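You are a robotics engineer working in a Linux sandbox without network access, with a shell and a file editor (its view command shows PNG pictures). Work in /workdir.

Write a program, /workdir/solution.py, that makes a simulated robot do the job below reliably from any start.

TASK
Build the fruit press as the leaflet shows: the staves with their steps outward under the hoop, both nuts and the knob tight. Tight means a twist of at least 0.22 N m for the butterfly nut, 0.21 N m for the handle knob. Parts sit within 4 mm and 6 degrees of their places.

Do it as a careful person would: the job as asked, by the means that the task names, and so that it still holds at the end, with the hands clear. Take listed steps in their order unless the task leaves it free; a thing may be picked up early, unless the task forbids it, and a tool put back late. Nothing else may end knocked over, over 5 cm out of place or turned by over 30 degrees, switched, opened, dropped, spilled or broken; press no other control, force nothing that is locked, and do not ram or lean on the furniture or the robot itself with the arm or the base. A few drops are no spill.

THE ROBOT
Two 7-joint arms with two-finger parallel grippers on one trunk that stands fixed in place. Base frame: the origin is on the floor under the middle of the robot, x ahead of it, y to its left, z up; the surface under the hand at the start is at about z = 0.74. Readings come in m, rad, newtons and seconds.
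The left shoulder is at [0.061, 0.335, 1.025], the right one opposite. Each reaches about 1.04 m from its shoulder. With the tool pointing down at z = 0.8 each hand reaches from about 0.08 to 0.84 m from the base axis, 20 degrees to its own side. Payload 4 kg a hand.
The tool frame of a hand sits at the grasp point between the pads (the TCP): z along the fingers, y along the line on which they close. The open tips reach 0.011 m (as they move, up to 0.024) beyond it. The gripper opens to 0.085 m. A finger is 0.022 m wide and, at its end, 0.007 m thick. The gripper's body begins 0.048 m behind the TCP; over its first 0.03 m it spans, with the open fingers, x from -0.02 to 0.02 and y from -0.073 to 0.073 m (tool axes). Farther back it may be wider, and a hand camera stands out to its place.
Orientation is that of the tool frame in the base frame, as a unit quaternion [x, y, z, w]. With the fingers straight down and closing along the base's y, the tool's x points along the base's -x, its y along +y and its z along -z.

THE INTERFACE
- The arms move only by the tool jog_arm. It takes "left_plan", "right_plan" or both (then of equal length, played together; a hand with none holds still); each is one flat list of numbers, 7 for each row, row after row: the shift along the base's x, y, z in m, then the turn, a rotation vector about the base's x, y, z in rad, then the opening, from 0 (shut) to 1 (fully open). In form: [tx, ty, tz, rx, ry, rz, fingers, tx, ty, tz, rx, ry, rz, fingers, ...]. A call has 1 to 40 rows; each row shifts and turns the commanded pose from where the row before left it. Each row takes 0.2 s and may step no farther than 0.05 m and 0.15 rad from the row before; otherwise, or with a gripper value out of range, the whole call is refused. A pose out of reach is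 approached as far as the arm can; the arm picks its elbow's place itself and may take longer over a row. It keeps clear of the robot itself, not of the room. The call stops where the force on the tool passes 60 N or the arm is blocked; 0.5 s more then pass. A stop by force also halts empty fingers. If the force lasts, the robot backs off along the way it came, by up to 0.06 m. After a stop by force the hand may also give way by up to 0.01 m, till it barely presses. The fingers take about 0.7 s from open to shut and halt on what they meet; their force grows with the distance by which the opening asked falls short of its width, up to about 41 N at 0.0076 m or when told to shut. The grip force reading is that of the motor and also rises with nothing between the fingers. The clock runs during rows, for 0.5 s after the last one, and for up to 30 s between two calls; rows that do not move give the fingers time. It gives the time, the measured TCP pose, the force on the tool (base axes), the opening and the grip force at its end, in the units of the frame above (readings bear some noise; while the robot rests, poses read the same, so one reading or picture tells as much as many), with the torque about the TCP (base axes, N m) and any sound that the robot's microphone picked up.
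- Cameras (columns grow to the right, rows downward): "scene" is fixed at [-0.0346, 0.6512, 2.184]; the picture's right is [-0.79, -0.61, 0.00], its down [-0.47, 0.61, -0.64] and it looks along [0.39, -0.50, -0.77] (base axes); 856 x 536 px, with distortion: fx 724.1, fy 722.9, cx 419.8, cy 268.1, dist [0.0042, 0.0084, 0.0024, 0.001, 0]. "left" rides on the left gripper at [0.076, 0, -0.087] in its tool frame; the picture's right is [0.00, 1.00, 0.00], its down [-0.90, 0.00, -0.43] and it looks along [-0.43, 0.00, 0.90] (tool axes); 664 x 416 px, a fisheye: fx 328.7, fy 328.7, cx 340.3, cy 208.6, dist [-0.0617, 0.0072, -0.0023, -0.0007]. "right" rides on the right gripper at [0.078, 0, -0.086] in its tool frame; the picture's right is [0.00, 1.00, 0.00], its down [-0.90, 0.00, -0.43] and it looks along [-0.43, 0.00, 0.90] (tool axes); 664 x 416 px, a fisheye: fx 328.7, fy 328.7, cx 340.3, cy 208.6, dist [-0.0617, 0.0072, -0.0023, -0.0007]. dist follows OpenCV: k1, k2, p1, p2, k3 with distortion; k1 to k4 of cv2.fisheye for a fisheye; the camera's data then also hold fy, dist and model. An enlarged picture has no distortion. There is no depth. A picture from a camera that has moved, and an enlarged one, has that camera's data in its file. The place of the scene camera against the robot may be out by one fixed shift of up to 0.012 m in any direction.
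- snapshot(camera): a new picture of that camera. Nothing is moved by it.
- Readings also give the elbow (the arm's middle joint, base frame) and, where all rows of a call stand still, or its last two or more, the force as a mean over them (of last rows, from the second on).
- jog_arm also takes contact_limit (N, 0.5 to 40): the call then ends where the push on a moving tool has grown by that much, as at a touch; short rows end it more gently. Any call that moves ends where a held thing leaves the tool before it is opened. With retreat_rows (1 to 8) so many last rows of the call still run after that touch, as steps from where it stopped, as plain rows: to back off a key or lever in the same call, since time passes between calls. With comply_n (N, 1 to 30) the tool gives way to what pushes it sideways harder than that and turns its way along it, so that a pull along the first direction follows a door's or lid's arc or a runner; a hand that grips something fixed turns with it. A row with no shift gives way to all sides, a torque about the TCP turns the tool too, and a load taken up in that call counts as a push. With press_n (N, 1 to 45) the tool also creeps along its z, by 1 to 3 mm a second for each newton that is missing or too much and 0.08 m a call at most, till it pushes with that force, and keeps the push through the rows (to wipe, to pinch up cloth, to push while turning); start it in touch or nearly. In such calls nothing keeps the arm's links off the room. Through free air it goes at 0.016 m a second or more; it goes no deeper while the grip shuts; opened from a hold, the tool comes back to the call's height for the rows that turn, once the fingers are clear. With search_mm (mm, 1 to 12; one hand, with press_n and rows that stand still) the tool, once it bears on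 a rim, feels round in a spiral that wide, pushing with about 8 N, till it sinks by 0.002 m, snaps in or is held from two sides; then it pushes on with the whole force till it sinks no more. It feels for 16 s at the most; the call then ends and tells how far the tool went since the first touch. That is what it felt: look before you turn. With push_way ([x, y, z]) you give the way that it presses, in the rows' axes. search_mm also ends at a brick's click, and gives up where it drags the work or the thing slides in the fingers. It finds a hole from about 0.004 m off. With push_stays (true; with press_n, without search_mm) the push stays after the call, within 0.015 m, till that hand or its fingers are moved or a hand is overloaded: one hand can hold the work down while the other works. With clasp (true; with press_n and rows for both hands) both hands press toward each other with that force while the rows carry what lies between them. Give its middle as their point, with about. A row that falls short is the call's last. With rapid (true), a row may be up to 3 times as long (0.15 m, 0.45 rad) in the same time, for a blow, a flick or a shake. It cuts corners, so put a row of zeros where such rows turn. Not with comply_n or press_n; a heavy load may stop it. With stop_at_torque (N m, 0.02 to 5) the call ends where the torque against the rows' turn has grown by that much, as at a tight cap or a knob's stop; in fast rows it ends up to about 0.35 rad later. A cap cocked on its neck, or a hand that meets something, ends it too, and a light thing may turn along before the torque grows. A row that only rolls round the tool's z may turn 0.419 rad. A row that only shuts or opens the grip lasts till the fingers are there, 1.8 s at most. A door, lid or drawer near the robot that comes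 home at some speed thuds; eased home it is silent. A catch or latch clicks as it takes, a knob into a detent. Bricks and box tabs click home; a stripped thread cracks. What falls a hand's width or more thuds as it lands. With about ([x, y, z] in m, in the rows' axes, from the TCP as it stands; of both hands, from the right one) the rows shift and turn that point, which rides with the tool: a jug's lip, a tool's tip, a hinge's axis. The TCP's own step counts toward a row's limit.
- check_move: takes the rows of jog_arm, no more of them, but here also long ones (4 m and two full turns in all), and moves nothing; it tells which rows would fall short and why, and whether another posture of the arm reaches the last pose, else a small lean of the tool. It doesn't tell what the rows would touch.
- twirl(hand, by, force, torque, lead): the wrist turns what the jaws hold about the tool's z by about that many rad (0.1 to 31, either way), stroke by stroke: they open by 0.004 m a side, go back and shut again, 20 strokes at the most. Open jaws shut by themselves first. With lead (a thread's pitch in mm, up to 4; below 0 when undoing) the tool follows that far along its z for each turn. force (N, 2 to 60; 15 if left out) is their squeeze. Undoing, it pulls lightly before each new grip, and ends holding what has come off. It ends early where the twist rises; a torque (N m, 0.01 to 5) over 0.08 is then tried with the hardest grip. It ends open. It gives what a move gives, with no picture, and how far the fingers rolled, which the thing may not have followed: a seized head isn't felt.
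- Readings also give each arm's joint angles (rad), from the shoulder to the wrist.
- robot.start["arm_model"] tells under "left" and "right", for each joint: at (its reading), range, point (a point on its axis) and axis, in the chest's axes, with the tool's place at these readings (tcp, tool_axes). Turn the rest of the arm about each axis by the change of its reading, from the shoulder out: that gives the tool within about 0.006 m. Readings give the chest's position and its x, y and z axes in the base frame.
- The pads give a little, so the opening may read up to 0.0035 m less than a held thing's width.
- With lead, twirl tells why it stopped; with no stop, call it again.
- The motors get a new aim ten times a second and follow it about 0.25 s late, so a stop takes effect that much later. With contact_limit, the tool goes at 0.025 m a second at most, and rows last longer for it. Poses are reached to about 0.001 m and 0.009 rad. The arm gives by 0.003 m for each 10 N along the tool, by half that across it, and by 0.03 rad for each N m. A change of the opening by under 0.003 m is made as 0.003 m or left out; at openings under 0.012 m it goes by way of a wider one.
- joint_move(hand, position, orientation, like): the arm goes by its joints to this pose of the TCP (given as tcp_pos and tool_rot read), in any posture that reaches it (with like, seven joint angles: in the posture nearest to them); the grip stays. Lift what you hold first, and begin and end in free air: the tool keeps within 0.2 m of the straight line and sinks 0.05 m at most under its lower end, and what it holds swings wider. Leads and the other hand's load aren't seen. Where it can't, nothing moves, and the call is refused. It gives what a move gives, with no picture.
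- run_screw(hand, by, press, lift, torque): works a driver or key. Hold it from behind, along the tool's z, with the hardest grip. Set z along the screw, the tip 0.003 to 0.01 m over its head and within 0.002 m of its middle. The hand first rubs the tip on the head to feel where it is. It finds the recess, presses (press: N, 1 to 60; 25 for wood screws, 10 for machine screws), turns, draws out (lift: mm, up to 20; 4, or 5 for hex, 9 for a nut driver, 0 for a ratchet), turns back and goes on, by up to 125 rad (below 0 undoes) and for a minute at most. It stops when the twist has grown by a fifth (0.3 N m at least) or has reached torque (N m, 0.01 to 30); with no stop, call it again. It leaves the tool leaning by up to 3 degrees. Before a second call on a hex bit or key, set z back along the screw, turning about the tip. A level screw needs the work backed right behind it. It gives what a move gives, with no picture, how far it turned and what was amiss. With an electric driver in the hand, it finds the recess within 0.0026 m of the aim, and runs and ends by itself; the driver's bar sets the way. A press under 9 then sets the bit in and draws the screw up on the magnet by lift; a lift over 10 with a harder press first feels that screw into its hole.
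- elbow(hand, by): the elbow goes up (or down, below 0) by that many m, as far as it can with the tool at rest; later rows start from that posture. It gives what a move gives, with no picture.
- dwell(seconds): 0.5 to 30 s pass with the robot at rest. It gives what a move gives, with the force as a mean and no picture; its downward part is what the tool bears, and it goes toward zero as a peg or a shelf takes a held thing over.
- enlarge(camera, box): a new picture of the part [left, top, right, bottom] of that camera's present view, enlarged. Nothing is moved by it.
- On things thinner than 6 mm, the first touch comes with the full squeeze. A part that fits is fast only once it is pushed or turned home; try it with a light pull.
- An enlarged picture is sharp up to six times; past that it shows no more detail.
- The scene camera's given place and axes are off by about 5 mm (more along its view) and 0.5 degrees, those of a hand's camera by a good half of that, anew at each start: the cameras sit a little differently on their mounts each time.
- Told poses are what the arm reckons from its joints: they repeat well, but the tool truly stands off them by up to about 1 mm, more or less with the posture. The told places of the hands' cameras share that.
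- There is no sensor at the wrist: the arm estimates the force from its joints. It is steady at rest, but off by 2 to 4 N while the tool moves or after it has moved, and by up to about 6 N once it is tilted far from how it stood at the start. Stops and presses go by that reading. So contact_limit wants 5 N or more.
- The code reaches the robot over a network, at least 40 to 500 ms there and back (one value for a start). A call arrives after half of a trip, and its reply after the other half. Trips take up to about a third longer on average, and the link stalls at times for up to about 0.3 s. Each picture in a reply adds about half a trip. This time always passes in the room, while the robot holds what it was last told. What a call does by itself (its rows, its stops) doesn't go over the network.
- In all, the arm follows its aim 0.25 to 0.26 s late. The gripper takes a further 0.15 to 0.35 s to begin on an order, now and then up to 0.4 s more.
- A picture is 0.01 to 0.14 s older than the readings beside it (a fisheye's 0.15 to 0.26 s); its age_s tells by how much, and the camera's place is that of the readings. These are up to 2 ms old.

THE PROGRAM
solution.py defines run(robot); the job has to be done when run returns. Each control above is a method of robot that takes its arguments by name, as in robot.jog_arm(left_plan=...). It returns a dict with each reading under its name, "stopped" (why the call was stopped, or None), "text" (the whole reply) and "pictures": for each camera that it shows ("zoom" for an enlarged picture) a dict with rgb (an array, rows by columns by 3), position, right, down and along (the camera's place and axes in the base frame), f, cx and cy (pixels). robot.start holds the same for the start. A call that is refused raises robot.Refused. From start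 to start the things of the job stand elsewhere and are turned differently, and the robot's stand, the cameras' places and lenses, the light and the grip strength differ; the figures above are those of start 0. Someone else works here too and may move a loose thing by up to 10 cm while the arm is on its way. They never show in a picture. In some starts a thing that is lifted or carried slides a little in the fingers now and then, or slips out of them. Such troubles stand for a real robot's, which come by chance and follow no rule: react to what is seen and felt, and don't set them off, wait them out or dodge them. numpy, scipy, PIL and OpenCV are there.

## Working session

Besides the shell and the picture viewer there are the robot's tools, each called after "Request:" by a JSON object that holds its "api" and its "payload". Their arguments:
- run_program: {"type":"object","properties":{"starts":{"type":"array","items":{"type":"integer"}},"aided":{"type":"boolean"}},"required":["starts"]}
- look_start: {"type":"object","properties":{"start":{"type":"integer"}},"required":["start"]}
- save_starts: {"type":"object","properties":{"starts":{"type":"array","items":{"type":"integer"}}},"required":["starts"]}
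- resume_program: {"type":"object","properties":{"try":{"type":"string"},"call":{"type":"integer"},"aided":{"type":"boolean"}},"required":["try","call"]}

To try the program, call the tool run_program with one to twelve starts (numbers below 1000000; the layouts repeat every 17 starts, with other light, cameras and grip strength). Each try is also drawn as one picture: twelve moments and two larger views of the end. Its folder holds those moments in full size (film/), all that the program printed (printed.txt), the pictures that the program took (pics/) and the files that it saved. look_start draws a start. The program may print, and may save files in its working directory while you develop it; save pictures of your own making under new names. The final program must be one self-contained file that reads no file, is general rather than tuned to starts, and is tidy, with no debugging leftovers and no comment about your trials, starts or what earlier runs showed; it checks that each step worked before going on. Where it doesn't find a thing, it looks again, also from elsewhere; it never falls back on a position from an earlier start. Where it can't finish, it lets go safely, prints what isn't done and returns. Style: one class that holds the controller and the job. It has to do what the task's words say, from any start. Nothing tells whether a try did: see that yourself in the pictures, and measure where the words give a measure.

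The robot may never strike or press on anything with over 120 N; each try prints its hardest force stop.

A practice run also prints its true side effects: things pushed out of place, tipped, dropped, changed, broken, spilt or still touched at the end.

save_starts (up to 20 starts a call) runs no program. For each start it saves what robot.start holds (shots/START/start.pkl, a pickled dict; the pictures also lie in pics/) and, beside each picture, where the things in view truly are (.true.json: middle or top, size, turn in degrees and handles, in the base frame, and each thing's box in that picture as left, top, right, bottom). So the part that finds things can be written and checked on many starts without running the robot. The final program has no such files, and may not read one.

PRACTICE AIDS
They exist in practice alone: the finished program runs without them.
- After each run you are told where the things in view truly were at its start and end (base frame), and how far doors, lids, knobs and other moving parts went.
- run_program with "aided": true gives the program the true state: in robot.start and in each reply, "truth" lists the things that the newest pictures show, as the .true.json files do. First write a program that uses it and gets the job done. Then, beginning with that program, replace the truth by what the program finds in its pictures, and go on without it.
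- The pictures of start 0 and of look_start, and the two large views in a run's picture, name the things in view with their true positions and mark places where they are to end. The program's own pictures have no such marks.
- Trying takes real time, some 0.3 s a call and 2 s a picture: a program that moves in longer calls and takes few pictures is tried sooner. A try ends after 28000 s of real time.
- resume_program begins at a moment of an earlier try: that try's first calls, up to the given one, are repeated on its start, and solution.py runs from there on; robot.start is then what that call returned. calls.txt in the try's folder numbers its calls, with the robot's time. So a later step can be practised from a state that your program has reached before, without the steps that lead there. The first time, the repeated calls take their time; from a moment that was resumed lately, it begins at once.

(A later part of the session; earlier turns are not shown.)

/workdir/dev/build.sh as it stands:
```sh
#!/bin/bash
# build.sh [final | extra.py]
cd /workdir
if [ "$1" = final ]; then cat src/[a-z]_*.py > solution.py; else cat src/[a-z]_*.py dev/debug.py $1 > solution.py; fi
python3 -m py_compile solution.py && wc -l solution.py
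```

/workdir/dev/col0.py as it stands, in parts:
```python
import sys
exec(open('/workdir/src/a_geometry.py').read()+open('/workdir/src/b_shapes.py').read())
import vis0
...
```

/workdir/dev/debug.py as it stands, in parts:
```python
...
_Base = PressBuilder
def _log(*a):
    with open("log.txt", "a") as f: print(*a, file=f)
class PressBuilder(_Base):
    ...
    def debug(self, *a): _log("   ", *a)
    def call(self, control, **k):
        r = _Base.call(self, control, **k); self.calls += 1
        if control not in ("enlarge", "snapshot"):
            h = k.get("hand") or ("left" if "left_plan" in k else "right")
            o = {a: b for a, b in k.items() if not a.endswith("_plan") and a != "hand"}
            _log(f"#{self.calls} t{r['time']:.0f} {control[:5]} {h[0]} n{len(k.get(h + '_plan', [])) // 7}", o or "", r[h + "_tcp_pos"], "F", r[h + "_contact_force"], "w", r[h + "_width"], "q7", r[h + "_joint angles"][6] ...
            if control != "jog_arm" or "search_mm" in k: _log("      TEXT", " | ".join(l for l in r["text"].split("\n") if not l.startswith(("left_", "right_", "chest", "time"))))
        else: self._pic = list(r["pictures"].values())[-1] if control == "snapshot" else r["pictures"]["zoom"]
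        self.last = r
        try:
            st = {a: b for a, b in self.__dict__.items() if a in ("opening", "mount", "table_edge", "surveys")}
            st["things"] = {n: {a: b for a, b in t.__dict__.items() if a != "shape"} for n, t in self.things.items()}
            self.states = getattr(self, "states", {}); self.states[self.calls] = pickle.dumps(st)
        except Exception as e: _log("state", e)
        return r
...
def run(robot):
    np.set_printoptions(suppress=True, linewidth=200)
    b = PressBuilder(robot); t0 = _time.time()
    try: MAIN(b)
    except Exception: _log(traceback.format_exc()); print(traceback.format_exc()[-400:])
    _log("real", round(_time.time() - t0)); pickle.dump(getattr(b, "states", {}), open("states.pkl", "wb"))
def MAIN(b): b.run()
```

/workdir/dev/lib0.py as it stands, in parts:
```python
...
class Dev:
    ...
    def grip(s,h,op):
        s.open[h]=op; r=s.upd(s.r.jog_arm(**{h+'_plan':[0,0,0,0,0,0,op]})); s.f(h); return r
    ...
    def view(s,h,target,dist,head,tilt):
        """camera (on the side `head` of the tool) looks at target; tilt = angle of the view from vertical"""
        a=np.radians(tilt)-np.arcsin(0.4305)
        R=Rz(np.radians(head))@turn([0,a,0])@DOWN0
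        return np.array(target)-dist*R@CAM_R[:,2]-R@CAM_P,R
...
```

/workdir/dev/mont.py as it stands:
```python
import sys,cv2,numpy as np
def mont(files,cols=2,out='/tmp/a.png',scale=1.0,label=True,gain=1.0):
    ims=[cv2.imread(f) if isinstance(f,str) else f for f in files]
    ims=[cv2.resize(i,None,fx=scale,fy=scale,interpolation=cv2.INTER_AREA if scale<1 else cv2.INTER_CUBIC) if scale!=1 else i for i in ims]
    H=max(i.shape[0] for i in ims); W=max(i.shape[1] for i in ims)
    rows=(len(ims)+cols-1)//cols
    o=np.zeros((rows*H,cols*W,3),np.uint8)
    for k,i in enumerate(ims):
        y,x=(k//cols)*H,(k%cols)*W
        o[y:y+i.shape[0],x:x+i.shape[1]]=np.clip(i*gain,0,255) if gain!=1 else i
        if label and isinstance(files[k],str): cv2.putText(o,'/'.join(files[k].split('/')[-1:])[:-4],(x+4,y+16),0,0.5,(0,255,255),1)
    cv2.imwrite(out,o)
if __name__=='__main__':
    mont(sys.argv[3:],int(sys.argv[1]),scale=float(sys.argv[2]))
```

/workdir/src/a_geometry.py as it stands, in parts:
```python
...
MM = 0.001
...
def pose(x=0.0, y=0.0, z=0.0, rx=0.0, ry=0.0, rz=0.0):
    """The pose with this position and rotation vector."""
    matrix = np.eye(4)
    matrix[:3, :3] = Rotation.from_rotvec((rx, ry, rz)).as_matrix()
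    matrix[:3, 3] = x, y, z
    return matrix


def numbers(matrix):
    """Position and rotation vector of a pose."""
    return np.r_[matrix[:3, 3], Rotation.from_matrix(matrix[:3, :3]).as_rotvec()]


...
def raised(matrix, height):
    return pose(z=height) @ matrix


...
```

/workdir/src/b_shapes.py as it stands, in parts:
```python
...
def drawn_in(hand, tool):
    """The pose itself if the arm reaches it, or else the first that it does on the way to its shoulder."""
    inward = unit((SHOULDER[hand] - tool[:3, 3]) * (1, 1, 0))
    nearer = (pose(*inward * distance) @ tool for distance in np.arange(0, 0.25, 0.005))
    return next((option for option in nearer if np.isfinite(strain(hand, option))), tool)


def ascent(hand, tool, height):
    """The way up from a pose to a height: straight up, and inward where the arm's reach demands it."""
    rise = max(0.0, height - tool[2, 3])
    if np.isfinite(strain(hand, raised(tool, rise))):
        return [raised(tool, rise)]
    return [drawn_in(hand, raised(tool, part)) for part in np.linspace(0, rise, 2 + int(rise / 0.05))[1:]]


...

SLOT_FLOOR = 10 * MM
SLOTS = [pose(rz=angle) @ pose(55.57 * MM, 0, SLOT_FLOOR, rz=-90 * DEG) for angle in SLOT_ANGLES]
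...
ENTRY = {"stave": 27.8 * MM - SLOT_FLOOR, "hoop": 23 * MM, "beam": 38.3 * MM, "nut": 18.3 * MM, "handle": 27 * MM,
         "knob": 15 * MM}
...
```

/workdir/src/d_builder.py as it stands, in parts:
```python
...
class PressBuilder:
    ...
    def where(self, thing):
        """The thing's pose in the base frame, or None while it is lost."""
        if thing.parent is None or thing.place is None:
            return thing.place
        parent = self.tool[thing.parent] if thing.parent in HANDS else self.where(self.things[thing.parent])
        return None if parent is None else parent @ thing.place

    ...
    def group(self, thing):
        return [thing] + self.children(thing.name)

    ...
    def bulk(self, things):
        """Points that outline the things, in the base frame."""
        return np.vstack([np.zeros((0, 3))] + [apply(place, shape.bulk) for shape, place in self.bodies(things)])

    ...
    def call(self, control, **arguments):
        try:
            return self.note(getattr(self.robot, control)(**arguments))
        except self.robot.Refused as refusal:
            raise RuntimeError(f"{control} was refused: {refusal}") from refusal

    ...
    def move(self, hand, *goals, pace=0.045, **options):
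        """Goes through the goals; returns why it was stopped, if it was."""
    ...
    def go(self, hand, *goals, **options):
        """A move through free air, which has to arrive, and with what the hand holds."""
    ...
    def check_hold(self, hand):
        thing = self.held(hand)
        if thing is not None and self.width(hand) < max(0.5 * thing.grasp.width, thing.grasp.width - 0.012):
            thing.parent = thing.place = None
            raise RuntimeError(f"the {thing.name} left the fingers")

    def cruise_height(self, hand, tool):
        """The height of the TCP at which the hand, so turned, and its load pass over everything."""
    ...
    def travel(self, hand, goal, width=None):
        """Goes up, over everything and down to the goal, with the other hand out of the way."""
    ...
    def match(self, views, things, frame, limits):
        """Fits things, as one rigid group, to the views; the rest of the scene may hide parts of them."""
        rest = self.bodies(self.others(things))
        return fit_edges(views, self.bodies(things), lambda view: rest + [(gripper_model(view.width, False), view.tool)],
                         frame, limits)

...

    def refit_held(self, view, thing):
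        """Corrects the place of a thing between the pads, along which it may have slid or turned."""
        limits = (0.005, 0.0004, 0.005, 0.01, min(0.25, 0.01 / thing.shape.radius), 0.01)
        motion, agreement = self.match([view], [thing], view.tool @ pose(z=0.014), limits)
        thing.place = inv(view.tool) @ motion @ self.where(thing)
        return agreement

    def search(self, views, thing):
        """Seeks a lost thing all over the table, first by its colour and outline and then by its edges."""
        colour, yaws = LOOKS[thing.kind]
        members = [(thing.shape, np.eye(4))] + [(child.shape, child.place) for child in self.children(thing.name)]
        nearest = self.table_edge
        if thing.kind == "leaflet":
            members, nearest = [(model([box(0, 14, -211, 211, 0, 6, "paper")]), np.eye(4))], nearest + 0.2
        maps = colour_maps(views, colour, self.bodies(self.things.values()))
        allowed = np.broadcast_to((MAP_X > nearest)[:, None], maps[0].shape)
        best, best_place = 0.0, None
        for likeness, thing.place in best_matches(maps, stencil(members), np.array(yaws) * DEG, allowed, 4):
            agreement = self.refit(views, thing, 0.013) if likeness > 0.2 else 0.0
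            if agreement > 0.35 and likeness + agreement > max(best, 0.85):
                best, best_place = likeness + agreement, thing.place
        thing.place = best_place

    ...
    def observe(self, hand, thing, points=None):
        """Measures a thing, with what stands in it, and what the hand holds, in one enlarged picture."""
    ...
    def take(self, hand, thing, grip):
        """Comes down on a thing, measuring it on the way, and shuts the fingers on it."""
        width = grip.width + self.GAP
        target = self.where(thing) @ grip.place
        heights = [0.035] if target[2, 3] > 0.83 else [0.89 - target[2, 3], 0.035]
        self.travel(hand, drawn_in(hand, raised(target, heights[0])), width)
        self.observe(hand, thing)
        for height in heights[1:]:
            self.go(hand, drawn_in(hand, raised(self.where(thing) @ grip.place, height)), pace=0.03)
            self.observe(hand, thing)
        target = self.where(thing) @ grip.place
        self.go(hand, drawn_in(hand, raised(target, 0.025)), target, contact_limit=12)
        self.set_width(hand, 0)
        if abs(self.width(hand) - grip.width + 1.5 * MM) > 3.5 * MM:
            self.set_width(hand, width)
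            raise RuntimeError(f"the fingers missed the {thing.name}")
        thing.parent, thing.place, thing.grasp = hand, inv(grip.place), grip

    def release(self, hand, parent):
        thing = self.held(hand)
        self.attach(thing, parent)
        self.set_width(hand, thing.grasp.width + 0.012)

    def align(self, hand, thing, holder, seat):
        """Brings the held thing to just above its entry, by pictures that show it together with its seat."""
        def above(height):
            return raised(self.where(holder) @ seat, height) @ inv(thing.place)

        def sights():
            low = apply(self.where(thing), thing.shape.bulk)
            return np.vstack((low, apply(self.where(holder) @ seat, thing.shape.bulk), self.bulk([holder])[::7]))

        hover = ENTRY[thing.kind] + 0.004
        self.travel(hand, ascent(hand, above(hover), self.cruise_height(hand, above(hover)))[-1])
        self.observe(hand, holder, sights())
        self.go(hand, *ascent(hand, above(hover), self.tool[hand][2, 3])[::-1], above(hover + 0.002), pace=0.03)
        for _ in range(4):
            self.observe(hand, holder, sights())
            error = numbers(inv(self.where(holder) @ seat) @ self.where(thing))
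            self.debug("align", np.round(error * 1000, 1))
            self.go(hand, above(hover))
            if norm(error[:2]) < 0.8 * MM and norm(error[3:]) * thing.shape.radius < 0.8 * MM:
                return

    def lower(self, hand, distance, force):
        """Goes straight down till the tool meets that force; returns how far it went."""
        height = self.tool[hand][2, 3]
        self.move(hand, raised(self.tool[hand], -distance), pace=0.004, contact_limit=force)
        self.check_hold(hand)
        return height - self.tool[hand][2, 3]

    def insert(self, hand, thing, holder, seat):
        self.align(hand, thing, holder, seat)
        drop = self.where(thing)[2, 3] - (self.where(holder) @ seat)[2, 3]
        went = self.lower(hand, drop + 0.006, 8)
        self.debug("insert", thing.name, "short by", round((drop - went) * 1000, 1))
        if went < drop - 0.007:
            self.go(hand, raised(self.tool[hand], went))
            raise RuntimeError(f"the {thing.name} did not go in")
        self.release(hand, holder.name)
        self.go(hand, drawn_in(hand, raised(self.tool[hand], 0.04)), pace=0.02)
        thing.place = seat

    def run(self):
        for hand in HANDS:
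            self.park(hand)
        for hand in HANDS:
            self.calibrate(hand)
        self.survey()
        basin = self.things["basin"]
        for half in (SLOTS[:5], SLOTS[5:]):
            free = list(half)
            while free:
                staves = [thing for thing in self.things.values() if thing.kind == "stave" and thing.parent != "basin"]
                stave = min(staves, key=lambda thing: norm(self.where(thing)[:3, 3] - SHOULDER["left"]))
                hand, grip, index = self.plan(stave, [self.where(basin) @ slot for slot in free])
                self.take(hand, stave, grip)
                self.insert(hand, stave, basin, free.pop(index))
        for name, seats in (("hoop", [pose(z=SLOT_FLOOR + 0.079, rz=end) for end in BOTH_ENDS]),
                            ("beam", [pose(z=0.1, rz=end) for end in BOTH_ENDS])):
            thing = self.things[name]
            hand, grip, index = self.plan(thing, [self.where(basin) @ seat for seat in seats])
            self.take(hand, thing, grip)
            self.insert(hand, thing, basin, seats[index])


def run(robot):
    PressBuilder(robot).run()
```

```bash
cd /workdir/runs/009_start9 && cut -c1-190 log.txt | sed -n '12,140p' | grep -v Traceback | head -100; tail -1 log.txt; python3 ../../dev/mont.py 4 0.7 o013.jpg o014.jpg o015.jpg o016.jpg $(ls o*.jpg | tail -4)
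```

```text
#23 t57 jog_a l n2  [0.451, 0.47, 1.0798] F [1.0, -1.5, -0.7] w 0.085 q7 -1.239 el 1.43 
#24 t61 jog_a l n13  [0.5287, 0.3369, 0.8852] F [-0.5, -0.4, 1.0] w 0.0246 q7 -1.641 el 1.38 
    v13 fit rack 2+5 ag 0.83 n 347 d [-0.6 -1.   0.1  0.3 -0.1 -2.5]
#26 t64 jog_a l n3 {'contact_limit': 12} [0.5311, 0.338, 0.8502] F [0.0, -1.2, 1.8] w 0.0246 q7 -1.641 el 1.37 
#27 t65 jog_a l n1  [0.5311, 0.3379, 0.8504] F [-0.2, -1.1, 1.9] w 0.0062 q7 -1.641 el 1.37 
#28 t71 jog_a l n27  [0.5259, 0.0334, 1.0409] F [0.5, 0.7, 0.3] w 0.0062 q7 -0.337 el 1.36 
    v14 fit basin+0 ag 0.84 n 1718 d [ -0.1   0.3  -0.9   0.8   0.2 -13. ]
    v14 fit stave 10+0 ag 0.75 n 155 d [-1.4 -0.1  0.5  0.1 -1.8 -0.4]
#30 t74 jog_a l n10  [0.5284, 0.0332, 0.8787] F [0.8, -0.5, 0.1] w 0.0062 q7 -0.421 el 1.32 
    v15 fit basin+0 ag 0.80 n 1422 d [-0.5  0.4 -0.5  0.3 -0.  -5.4]
    v15 fit stave 10+0 ag 0.85 n 155 d [-0.   0.   0.2 -0.7 -0.5  0.1]
    align [-0.6 -0.4 23.   3.5 -4.6  7.3]
#32 t76 jog_a l n2  [0.5303, 0.033, 0.8778] F [-0.5, -1.9, 0.0] w 0.0062 q7 -0.401 el 1.32 
#33 t78 jog_a l n11 {'contact_limit': 8} [0.5296, 0.0333, 0.8543] F [-0.7, -0.8, 1.5] w 0.0062 q7 -0.422 el 1.31 STOP stopped in row 10 (left hand): the force on the tool changed by as much 
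    insert stave 10 short by -1.3
#34 t80 jog_a l n1  [0.5299, 0.0334, 0.8543] F [0.5, -0.9, 1.3] w 0.0179 q7 -0.422 el 1.31 
#35 t82 jog_a l n5  [0.5303, 0.0335, 0.8946] F [0.5, 1.0, -0.2] w 0.0179 q7 -0.396 el 1.32 
#36 t83 jog_a l n5  [0.53, 0.0337, 0.9589] F [0.4, -0.8, 0.4] w 0.0179 q7 -0.358 el 1.34 
#37 t89 jog_a l n24  [0.5315, 0.3002, 0.8851] F [1.1, -1.4, -1.7] w 0.0242 q7 -1.7 el 1.38 
    v16 fit rack 2+4 ag 0.85 n 311 d [ 0.1 -0.1  0.1  0.6 -0.1 -1.9]
#39 t92 jog_a l n3 {'contact_limit': 12} [0.5318, 0.3022, 0.8515] F [0.3, 0.4, 0.1] w 0.0242 q7 -1.7 el 1.37 
#40 t93 jog_a l n1  [0.5317, 0.3022, 0.8516] F [0.2, 0.3, 0.4] w 0.0062 q7 -1.7 el 1.37 
#41 t100 jog_a l n31  [0.5523, 0.0096, 1.0402] F [0.1, 0.1, -1.6] w 0.0062 q7 0.283 el 1.33 
    v17 fit basin+1 ag 0.77 n 1678 d [ 0.8 -0.2 -0.7  0.4 -0.4  2.5]
    v17 fit stave 9+0 ag 0.73 n 154 d [-0.4 -0.1  0.7  0.8 -6.2 -0.3]
#43 t103 jog_a l n10  [0.5517, 0.0101, 0.8793] F [1.1, -1.1, 0.3] w 0.0062 q7 0.187 el 1.29 
    v18 fit basin+1 ag 0.79 n 1409 d [-0.   0.7 -0.8  0.3 -0.3 -6.6]
    v18 fit stave 9+0 ag 0.85 n 154 d [-0.4  0.  -0.4 -0.4 -0.   0.1]
    align [-1.5 -0.3 24.  -0.4  3.1  2.5]
#45 t105 jog_a l n2  [0.5521, 0.0088, 0.877] F [0.6, -1.1, 1.0] w 0.0062 q7 0.182 el 1.29 
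    v19 fit basin+1 ag 0.79 n 1395 d [-0.1  0.1 -0.7  0.3 -0.3 -1.1]
    v19 fit stave 9+0 ag 0.80 n 154 d [-0.1  0.  -0.3 -0.3 10.1  0.1]
    align [  1.1  -0.2  21.9   2.3 -14.7   4. ]
#47 t106 jog_a l n2  [0.5527, 0.0089, 0.877] F [0.0, -1.2, -0.6] w 0.0062 q7 0.185 el 1.29 
    v20 fit basin+1 ag 0.79 n 1404 d [ 0.1 -0.3 -0.8  0.3 -0.3 -0. ]
    v20 fit stave 9+0 ag 0.66 n 154 d [ 0.1 -0.   0.1 -0.2 13.9 -0. ]
    align [ 0.8  0.5 22.   3.3 -8.7  3.7]
#49 t108 jog_a l n2  [0.5527, 0.0087, 0.8768] F [0.5, -1.1, -1.0] w 0.0062 q7 0.195 el 1.29 
    v21 fit basin+1 ag 0.78 n 1403 d [ 0.1  0.1 -0.9  0.3 -0.3 -1.4]
    v21 fit stave 9+0 ag 0.77 n 155 d [-0.1  0.  -0.  -0.7  8.5  0.1]
    align [ 0.9 -0.1 21.7 -0.9 -9.2 -4.3]
#51 t110 jog_a l n2  [0.5527, 0.0086, 0.8765] F [0.5, -0.4, 1.3] w 0.0062 q7 0.19 el 1.29 
#52 t112 jog_a l n10 {'contact_limit': 8} [0.5528, 0.008, 0.8555] F [-0.5, 0.0, 1.0] w 0.0062 q7 0.182 el 1.28 STOP stopped in row 9 (left hand): the force on the tool changed by as much as 
    insert stave 9 short by 0.9
#53 t113 jog_a l n1  [0.5528, 0.008, 0.8555] F [-0.3, 0.0, 0.8] w 0.0179 q7 0.182 el 1.28 
#54 t115 jog_a l n5  [0.553, 0.0084, 0.8958] F [-0.9, 0.5, 1.0] w 0.0179 q7 0.206 el 1.29 
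#55 t117 jog_a l n5  [0.5531, 0.0084, 0.9594] F [0.9, -0.2, -1.8] w 0.0179 q7 0.246 el 1.31 
#56 t120 jog_a l n14  [0.5315, 0.2649, 0.8852] F [-0.3, -0.5, -0.1] w 0.0242 q7 0.946 el 1.35 
    v22 fit rack 2+3 ag 0.89 n 278 d [ 0.5 -0.4  0.1 -0.8  0.  -2.5]
#58 t123 jog_a l n3 {'contact_limit': 12} [0.5326, 0.2652, 0.8505] F [-0.5, -0.5, 1.8] w 0.0242 q7 0.899 el 1.33 
#59 t124 jog_a l n1  [0.5326, 0.2651, 0.8507] F [-1.4, -1.1, 3.1] w 0.0062 q7 0.899 el 1.33 
#60 t130 jog_a l n24  [0.5132, -0.0674, 1.0408] F [1.0, 0.1, -0.4] w 0.0062 q7 -1.004 el 1.32 
    v23 fit basin+2 ag 0.80 n 1890 d [-0.3 -1.  -0.8  0.6 -0.2 19.1]
    v23 fit stave 8+0 ag 0.75 n 154 d [-0.9  0.   0.3  0.9  7.9  0.1]
#62 t133 jog_a l n10  [0.5143, -0.0665, 0.8789] F [-0.2, 0.6, -0.7] w 0.0062 q7 -1.082 el 1.3 
    v24 fit basin+2 ag 0.81 n 1595 d [-0.3  0.8 -0.8  0.2  0.  -4.2]
    v24 fit stave 8+0 ag 0.73 n 165 d [ 0.1 -0.   0.1  0.5 -3.4 -0.1]
    align [ 0.7  0.6 23.4  3.4 -3.4  1.1]
#64 t135 jog_a l n2  [0.5144, -0.0663, 0.8774] F [0.7, 0.1, -1.5] w 0.0062 q7 -1.082 el 1.3 
    v25 fit basin+2 ag 0.80 n 1591 d [ 0.3 -0.2 -0.8  0.3  0.1 -0.4]
    v25 fit stave 8+0 ag 0.75 n 165 d [ 0.1 -0.   0.1  0.7  1.7 -0.1]
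    align [ 0.4  0.4 22.   2.6 -2.   1.5]
#66 t136 jog_a l n2  [0.5148, -0.066, 0.8774] F [-0.5, -0.4, -0.1] w 0.0062 q7 -1.087 el 1.3 
#67 t139 jog_a l n11 {'contact_limit': 8} [0.5145, -0.0662, 0.8547] F [1.2, 0.7, 0.0] w 0.0062 q7 -1.089 el 1.29 STOP stopped in row 11 (left hand): the force on the tool changed by as much 
    insert stave 8 short by -0.5
#68 t141 jog_a l n1  [0.5145, -0.0663, 0.8547] F [2.0, 0.7, -0.6] w 0.0179 q7 -1.089 el 1.29 
#69 t142 jog_a l n5  [0.5146, -0.0666, 0.8949] F [-1.0, -1.9, -0.8] w 0.0179 q7 -1.072 el 1.3 
#70 t144 jog_a l n5  [0.5143, -0.066, 0.9592] F [0.8, -2.9, 2.1] w 0.0179 q7 -1.045 el 1.32 
#71 t149 jog_a l n21  [0.5322, 0.2282, 0.885] F [2.9, 0.4, 1.1] w 0.0242 q7 0.84 el 1.34 
    v26 fit rack 2+2 ag 0.90 n 279 d [-0.2  0.3  0.1 -0.9 -0.   0.3]
#73 t152 jog_a l n3 {'contact_limit': 12} [0.5335, 0.2296, 0.8507] F [-0.7, -1.4, 0.6] w 0.0242 q7 0.812 el 1.33 
#74 t153 jog_a l n1  [0.5336, 0.2296, 0.8509] F [-1.0, -1.1, 0.7] w 0.0062 q7 0.812 el 1.33 
#75 t160 jog_a l n29  [0.5429, -0.0511, 1.0403] F [-1.3, 2.3, 1.3] w 0.0062 q7 -1.55 el 1.31 
    v27 fit basin+3 ag 0.84 n 1727 d [-0.3 -0.6 -0.9  0.2  0.4 -2. ]
    v27 fit stave 7+0 ag 0.72 n 153 d [-0.3  0.   0.2 -0.2  4.3  0.2]
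#77 t163 jog_a l n10  [0.5414, -0.0508, 0.8788] F [-0.5, -0.2, 2.0] w 0.0062 q7 -1.609 el 1.29 
    v28 fit basin+3 ag 0.83 n 1497 d [ 0.   0.4 -0.8  0.1  0.2  2.5]
    v28 fit stave 7+0 ag 0.76 n 154 d [ 0.2 -0.   0.1  0.7 32.6 -0.1]
    align [-2.6 -0.4 23.7  0.8 35.9 -3.8]
#79 t165 jog_a l n2  [0.5437, -0.0504, 0.8771] F [-0.7, -1.7, -0.5] w 0.0062 q7 -1.588 el 1.29 
    v29 fit basin+3 ag 0.84 n 1564 d [-0.3 -0.2 -0.8  0.1  0.3 -0. ]
    v29 fit stave 7+0 ag 0.56 n 166 d [ 0.2 -0.   0.1  0.5 15.5 -0.1]
    align [-1.7  1.3 21.7  3.8 11.7  3.7]
#81 t166 jog_a l n2  [0.5421, -0.0497, 0.8775] F [0.6, -1.0, -0.5] w 0.0062 q7 -1.574 el 1.29 
    v30 fit basin+3 ag 0.84 n 1542 d [ 0.2  0.  -0.8  0.1  0.3  0.6]
    v30 fit stave 7+0 ag 0.72 n 159 d [ 0.1  0.   0.2 -0.1 13.9  0.1]
    align [-1.5 -1.3 21.9 -4.2 16.7 -6. ]
#83 t168 jog_a l n2  [0.5432, -0.0501, 0.8772] F [0.4, -2.1, -1.0] w 0.0062 q7 -1.571 el 1.29 
    v31 fit basin+3 ag 0.83 n 1534 d [-0.   0.1 -0.7  0.1  0.2 -0.4]
    v31 fit stave 7+0 ag 0.71 n 166 d [ 0.2 -0.   0.1  0.5 15.6 -0.1]
    align [-1.7 -0.2 21.6 -3.4 14.6  3.4]
#85 t169 jog_a l n2  [0.5436, -0.0498, 0.8772] F [1.7, -0.9, 0.1] w 0.0062 q7 -1.562 el 1.29 
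#86 t171 jog_a l n10 {'contact_limit': 8} [0.5437, -0.05, 0.8717] F [0.8, -0.1, 2.2] w 0.0062 q7 -1.56 el 1.29 STOP stopped in row 5 (left hand): the force on the tool changed by as much as 
    insert stave 7 short by 16.2
#87 t172 jog_a l n2  [0.5433, -0.0506, 0.8777] F [-0.5, -1.9, -0.7] w 0.0062 q7 -1.559 el 1.29 
  File "solution.py", line 1033, in run
    try: MAIN(b)
         ~~~~^^^
  File "solution.py", line 1036, in MAIN
    def MAIN(b): b.run()
real 237
```

View /tmp/a.png

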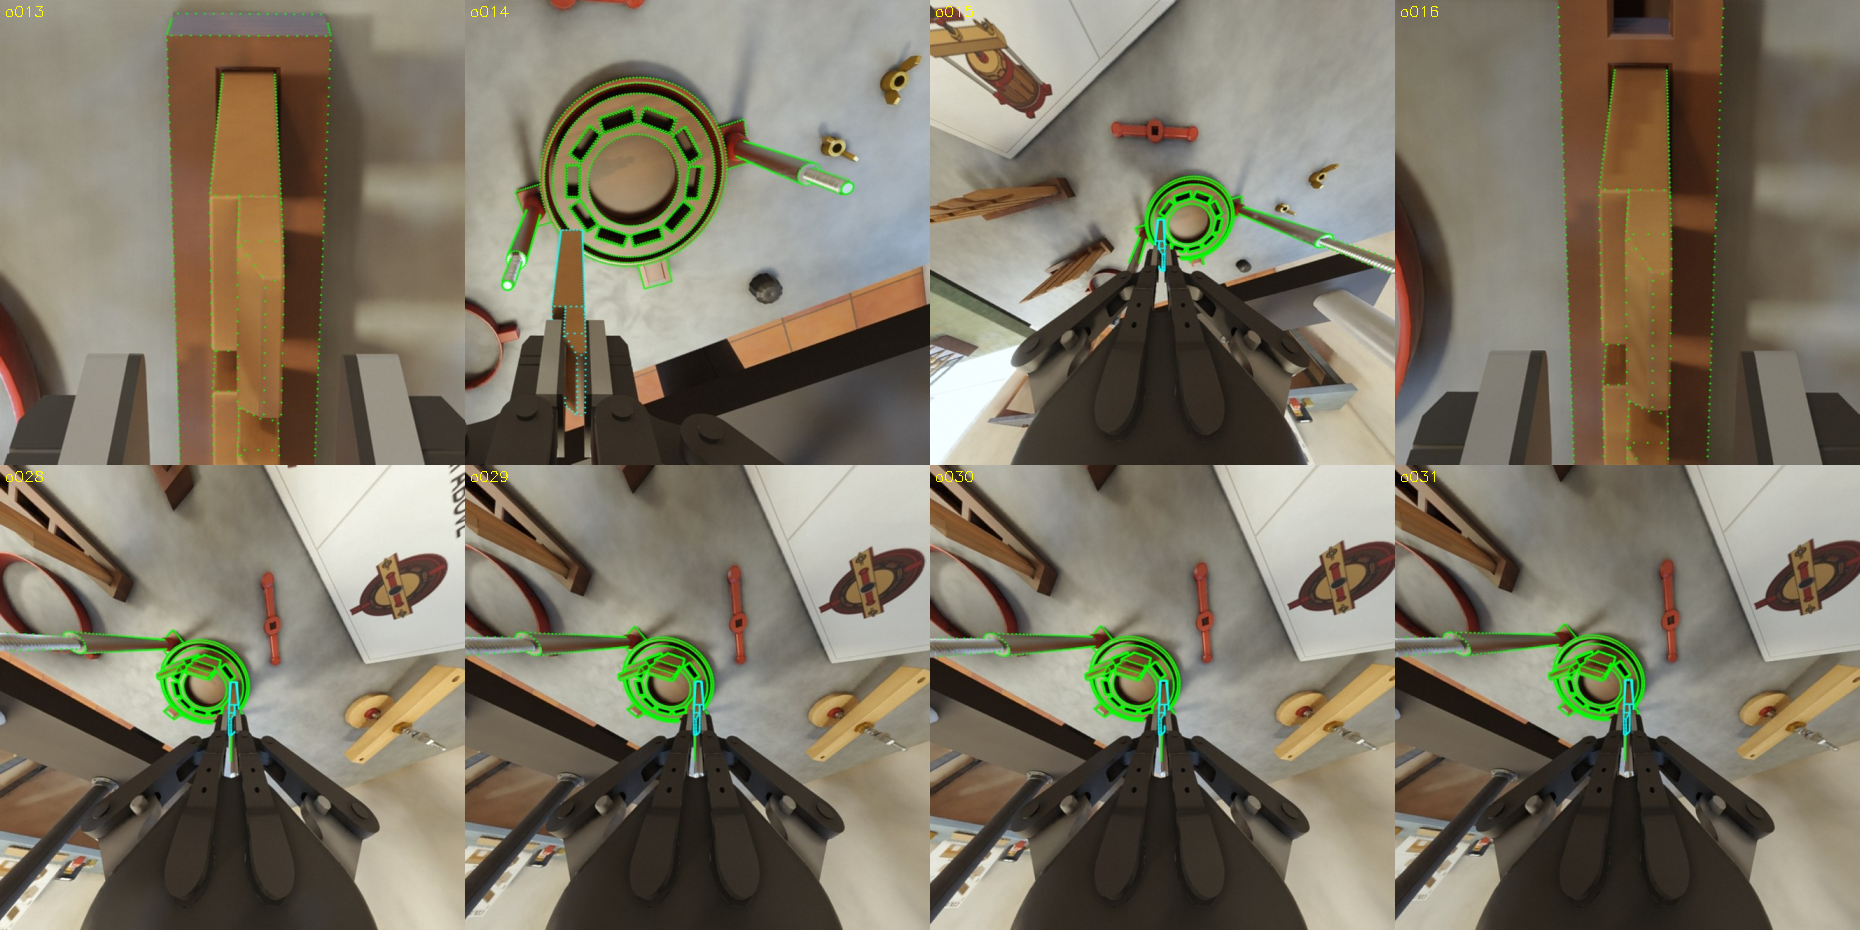

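```bash
cd /workdir && python3 - <<'EOF'
import re
s=open('src/b_shapes.py').read()
s=s.replace("SLOT_FLOOR = 10 * MM","SLOT_FLOOR = 9 * MM")
open('src/b_shapes.py','w').write(s)
s=open('src/d_builder.py').read()
a=s.index("    def refit_held"); b=s.index("    def search(")
s=s[:a]+'''    def refit_held(self, view, thing):
        """Corrects the place of a thing between the pads; a slide is believed only if it fits clearly better."""
        pads = view.tool @ pose(z=0.014)
        turn = 1 / max(thing.shape.radius, 0.02)
        (motion, agreement), slid = (self.match([view], [thing], pads, (leeway, 0.0004, leeway, 0.01, leeway * turn, 0.01))
                                     for leeway in (0.0008, 0.007))
        if slid[1] > agreement + 0.12:
            motion, agreement = slid
        thing.place = inv(view.tool) @ motion @ self.where(thing)
        return agreement

'''+s[b:]
s=s.replace('''        thing.parent, thing.place, thing.grasp = hand, inv(grip.place), grip
''','''        x, _, z, _, turn, _ = numbers(inv(self.tool[hand]) @ target)
        thing.parent, thing.place, thing.grasp = hand, pose(x, 0, z, ry=turn) @ inv(grip.place), grip
''')
a=s.index("    def align("); b=s.index("    def run(self)")
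s=s[:a]+'''    def align(self, hand, thing, holder, seat):
        """Brings the held thing to just above its entry, by pictures that show it together with its seat."""
        def above(height):
            return raised(self.where(holder) @ seat, ENTRY[thing.kind] + height) @ inv(thing.place)

        def error():
            return numbers(inv(above(0.003) @ thing.place) @ self.where(thing))

        def look():
            load, near = self.bulk([thing]), self.bulk(self.group(holder))
            near = near[norm(near - (self.where(holder) @ seat)[:3, 3], axis=1) < thing.shape.radius + 0.02]
            self.observe(hand, holder, np.vstack((load, near)))

        cruise = self.cruise_height(hand, above(0))
        if self.tool[hand][2, 3] > above(0.03)[2, 3] or norm(error()[:2]) > 0.01:
            self.travel(hand, ascent(hand, above(0.03), cruise)[-1])
            look()
            self.go(hand, *ascent(hand, above(0.008), self.tool[hand][2, 3])[::-1], above(0.008), pace=0.03)
        for _ in range(3):
            look()
            off = error()
            self.debug("align", np.round(off * 1000, 1))
            self.go(hand, above(0.003))
            if norm(off[:2]) < 1.5 * MM and norm(off[3:]) * thing.shape.radius < 1.5 * MM:
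                break
        for _ in range(2):
            off = (above(0.003) @ thing.place - self.where(thing))[:2, 3]
            self.debug("left", np.round(error() * 1000, 1))
            if norm(off) > 0.5 * MM:
                self.go(hand, pose(*0.8 * off) @ self.tool[hand])

    def lower(self, hand, distance, force):
        """Goes straight down till the tool meets that force; returns how far it went."""
        height = self.tool[hand][2, 3]
        self.move(hand, raised(self.tool[hand], -distance), pace=0.004, contact_limit=force)
        self.check_hold(hand)
        return height - self.tool[hand][2, 3]

    def insert(self, hand, thing, holder, seat):
        for _ in range(3):
            self.align(hand, thing, holder, seat)
            drop = self.where(thing)[2, 3] - (self.where(holder) @ seat)[2, 3]
            went = self.lower(hand, drop + 0.006, 14)
            self.debug("insert", thing.name, "short by", round((drop - went) * 1000, 1))
            if went > drop - 0.003:
                break
            self.go(hand, raised(self.tool[hand], went + 0.004))
        else:
            raise RuntimeError(f"the {thing.name} did not go in")
        self.release(hand, holder.name)
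        self.go(hand, drawn_in(hand, raised(self.tool[hand], 0.04)), pace=0.02)
        thing.place = seat

'''+s[b:]
open('src/d_builder.py','w').write(s)
s=open('dev/debug.py').read()
s=s.replace("r = _Base.call(self, control, **k); self.calls += 1","t0 = _time.time(); r = _Base.call(self, control, **k); self.calls += 1; self.spent = getattr(self, 'spent', {}); self.spent[control] = round(self.spent.get(control, 0) + _time.time() - t0, 1)")
s=s.replace('''_log("real", round(_time.time() - t0))''','''_log("real", round(_time.time() - t0), getattr(b, "spent", ""))''').replace('''("STOP " + r["stopped"])''','''("STOP " + r["stopped"].replace("the force on the tool changed by as much as", "limit")[8:90])''').replace("print(traceback.format_exc()[-400:])","print(traceback.format_exc()[-100:])")
open('dev/debug.py','w').write(s)
EOF
dev/build.sh
```

```text
1054 solution.py
```

Request:
{"api": "run_program", "payload": {"starts": [9]}}

```text
start 9: the program ran to its end; ended at 241 s after 121 calls; force stops 0; side effects: press stave is still touched; picture: runs/010_start9/film.png
truly, at the start (base frame, m): press basin middle [0.489, -0.012, 0.829], turned -98.0 degrees; stave middle [0.529, 0.337, 0.796], turned 91.0 degrees; stave middle [0.529, 0.301, 0.796], turned 91.0 degrees; stave middle [0.53, 0.265, 0.796], turned 91.0 degrees; stave middle [0.531, 0.229, 0.796], turned 91.0 degrees; stave middle [0.532, 0.193, 0.796], turned 91.0 degrees; stave middle [0.701, 0.324, 0.796], turned 78.0 degrees; stave middle [0.694, 0.289, 0.796], turned 78.0 degrees; stave middle [0.686, 0.254, 0.796], turned 78.0 degrees; stave middle [0.679, 0.219, 0.796], turned 78.0 degrees; stave middle [0.671, 0.184, 0.796], turned 78.0 degrees; hoop middle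 [0.413, 0.252, 0.748], turned 169.0 degrees; press beam middle [0.728, -0.322, 0.796], turned -149.0 degrees; press handle middle [0.665, -0.022, 0.746], turned -119.0 degrees; butterfly nut middle [0.481, -0.255, 0.75], turned -37.0 degrees; butterfly nut middle [0.447, -0.197, 0.75], turned -146.0 degrees
truly, at the end (base frame, m): press basin middle [0.489, -0.012, 0.829], turned -98.0 degrees; stave middle [0.528, 0.035, 0.8], turned -26.0 degrees; stave middle [0.553, 0.011, 0.8], turned -63.0 degrees; stave middle [0.514, -0.069, 0.8], turned -170.0 degrees; stave middle [0.544, -0.053, 0.8], turned -134.0 degrees; stave middle [0.559, -0.022, 0.8], turned -98.0 degrees; stave middle [0.701, 0.324, 0.796], turned 78.0 degrees; stave middle [0.694, 0.289, 0.796], turned 78.0 degrees; stave middle [0.686, 0.254, 0.796], turned 78.0 degrees; stave middle [0.48, -0.065, 0.822], turned 153.0 degrees; hoop middle [0.413, 0.252, 0.748], turned 169.0 degrees; press beam middle [0.728, -0.322, 0.796], turned -149.0 degrees; press handle middle [0.665, -0.022, 0.746], turned -119.0 degrees; butterfly nut middle [0.481, -0.255, 0.75], turned -37.0 degrees; butterfly nut middle [0.447, -0.197, 0.75], turned -146.0 degrees; handle knob middle [0.329, -0.102, 0.75], turned 58.0 degrees
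t
    raise RuntimeError(f"the {thing.name} did not go in")
RuntimeError: the stave 1 did not go in
```

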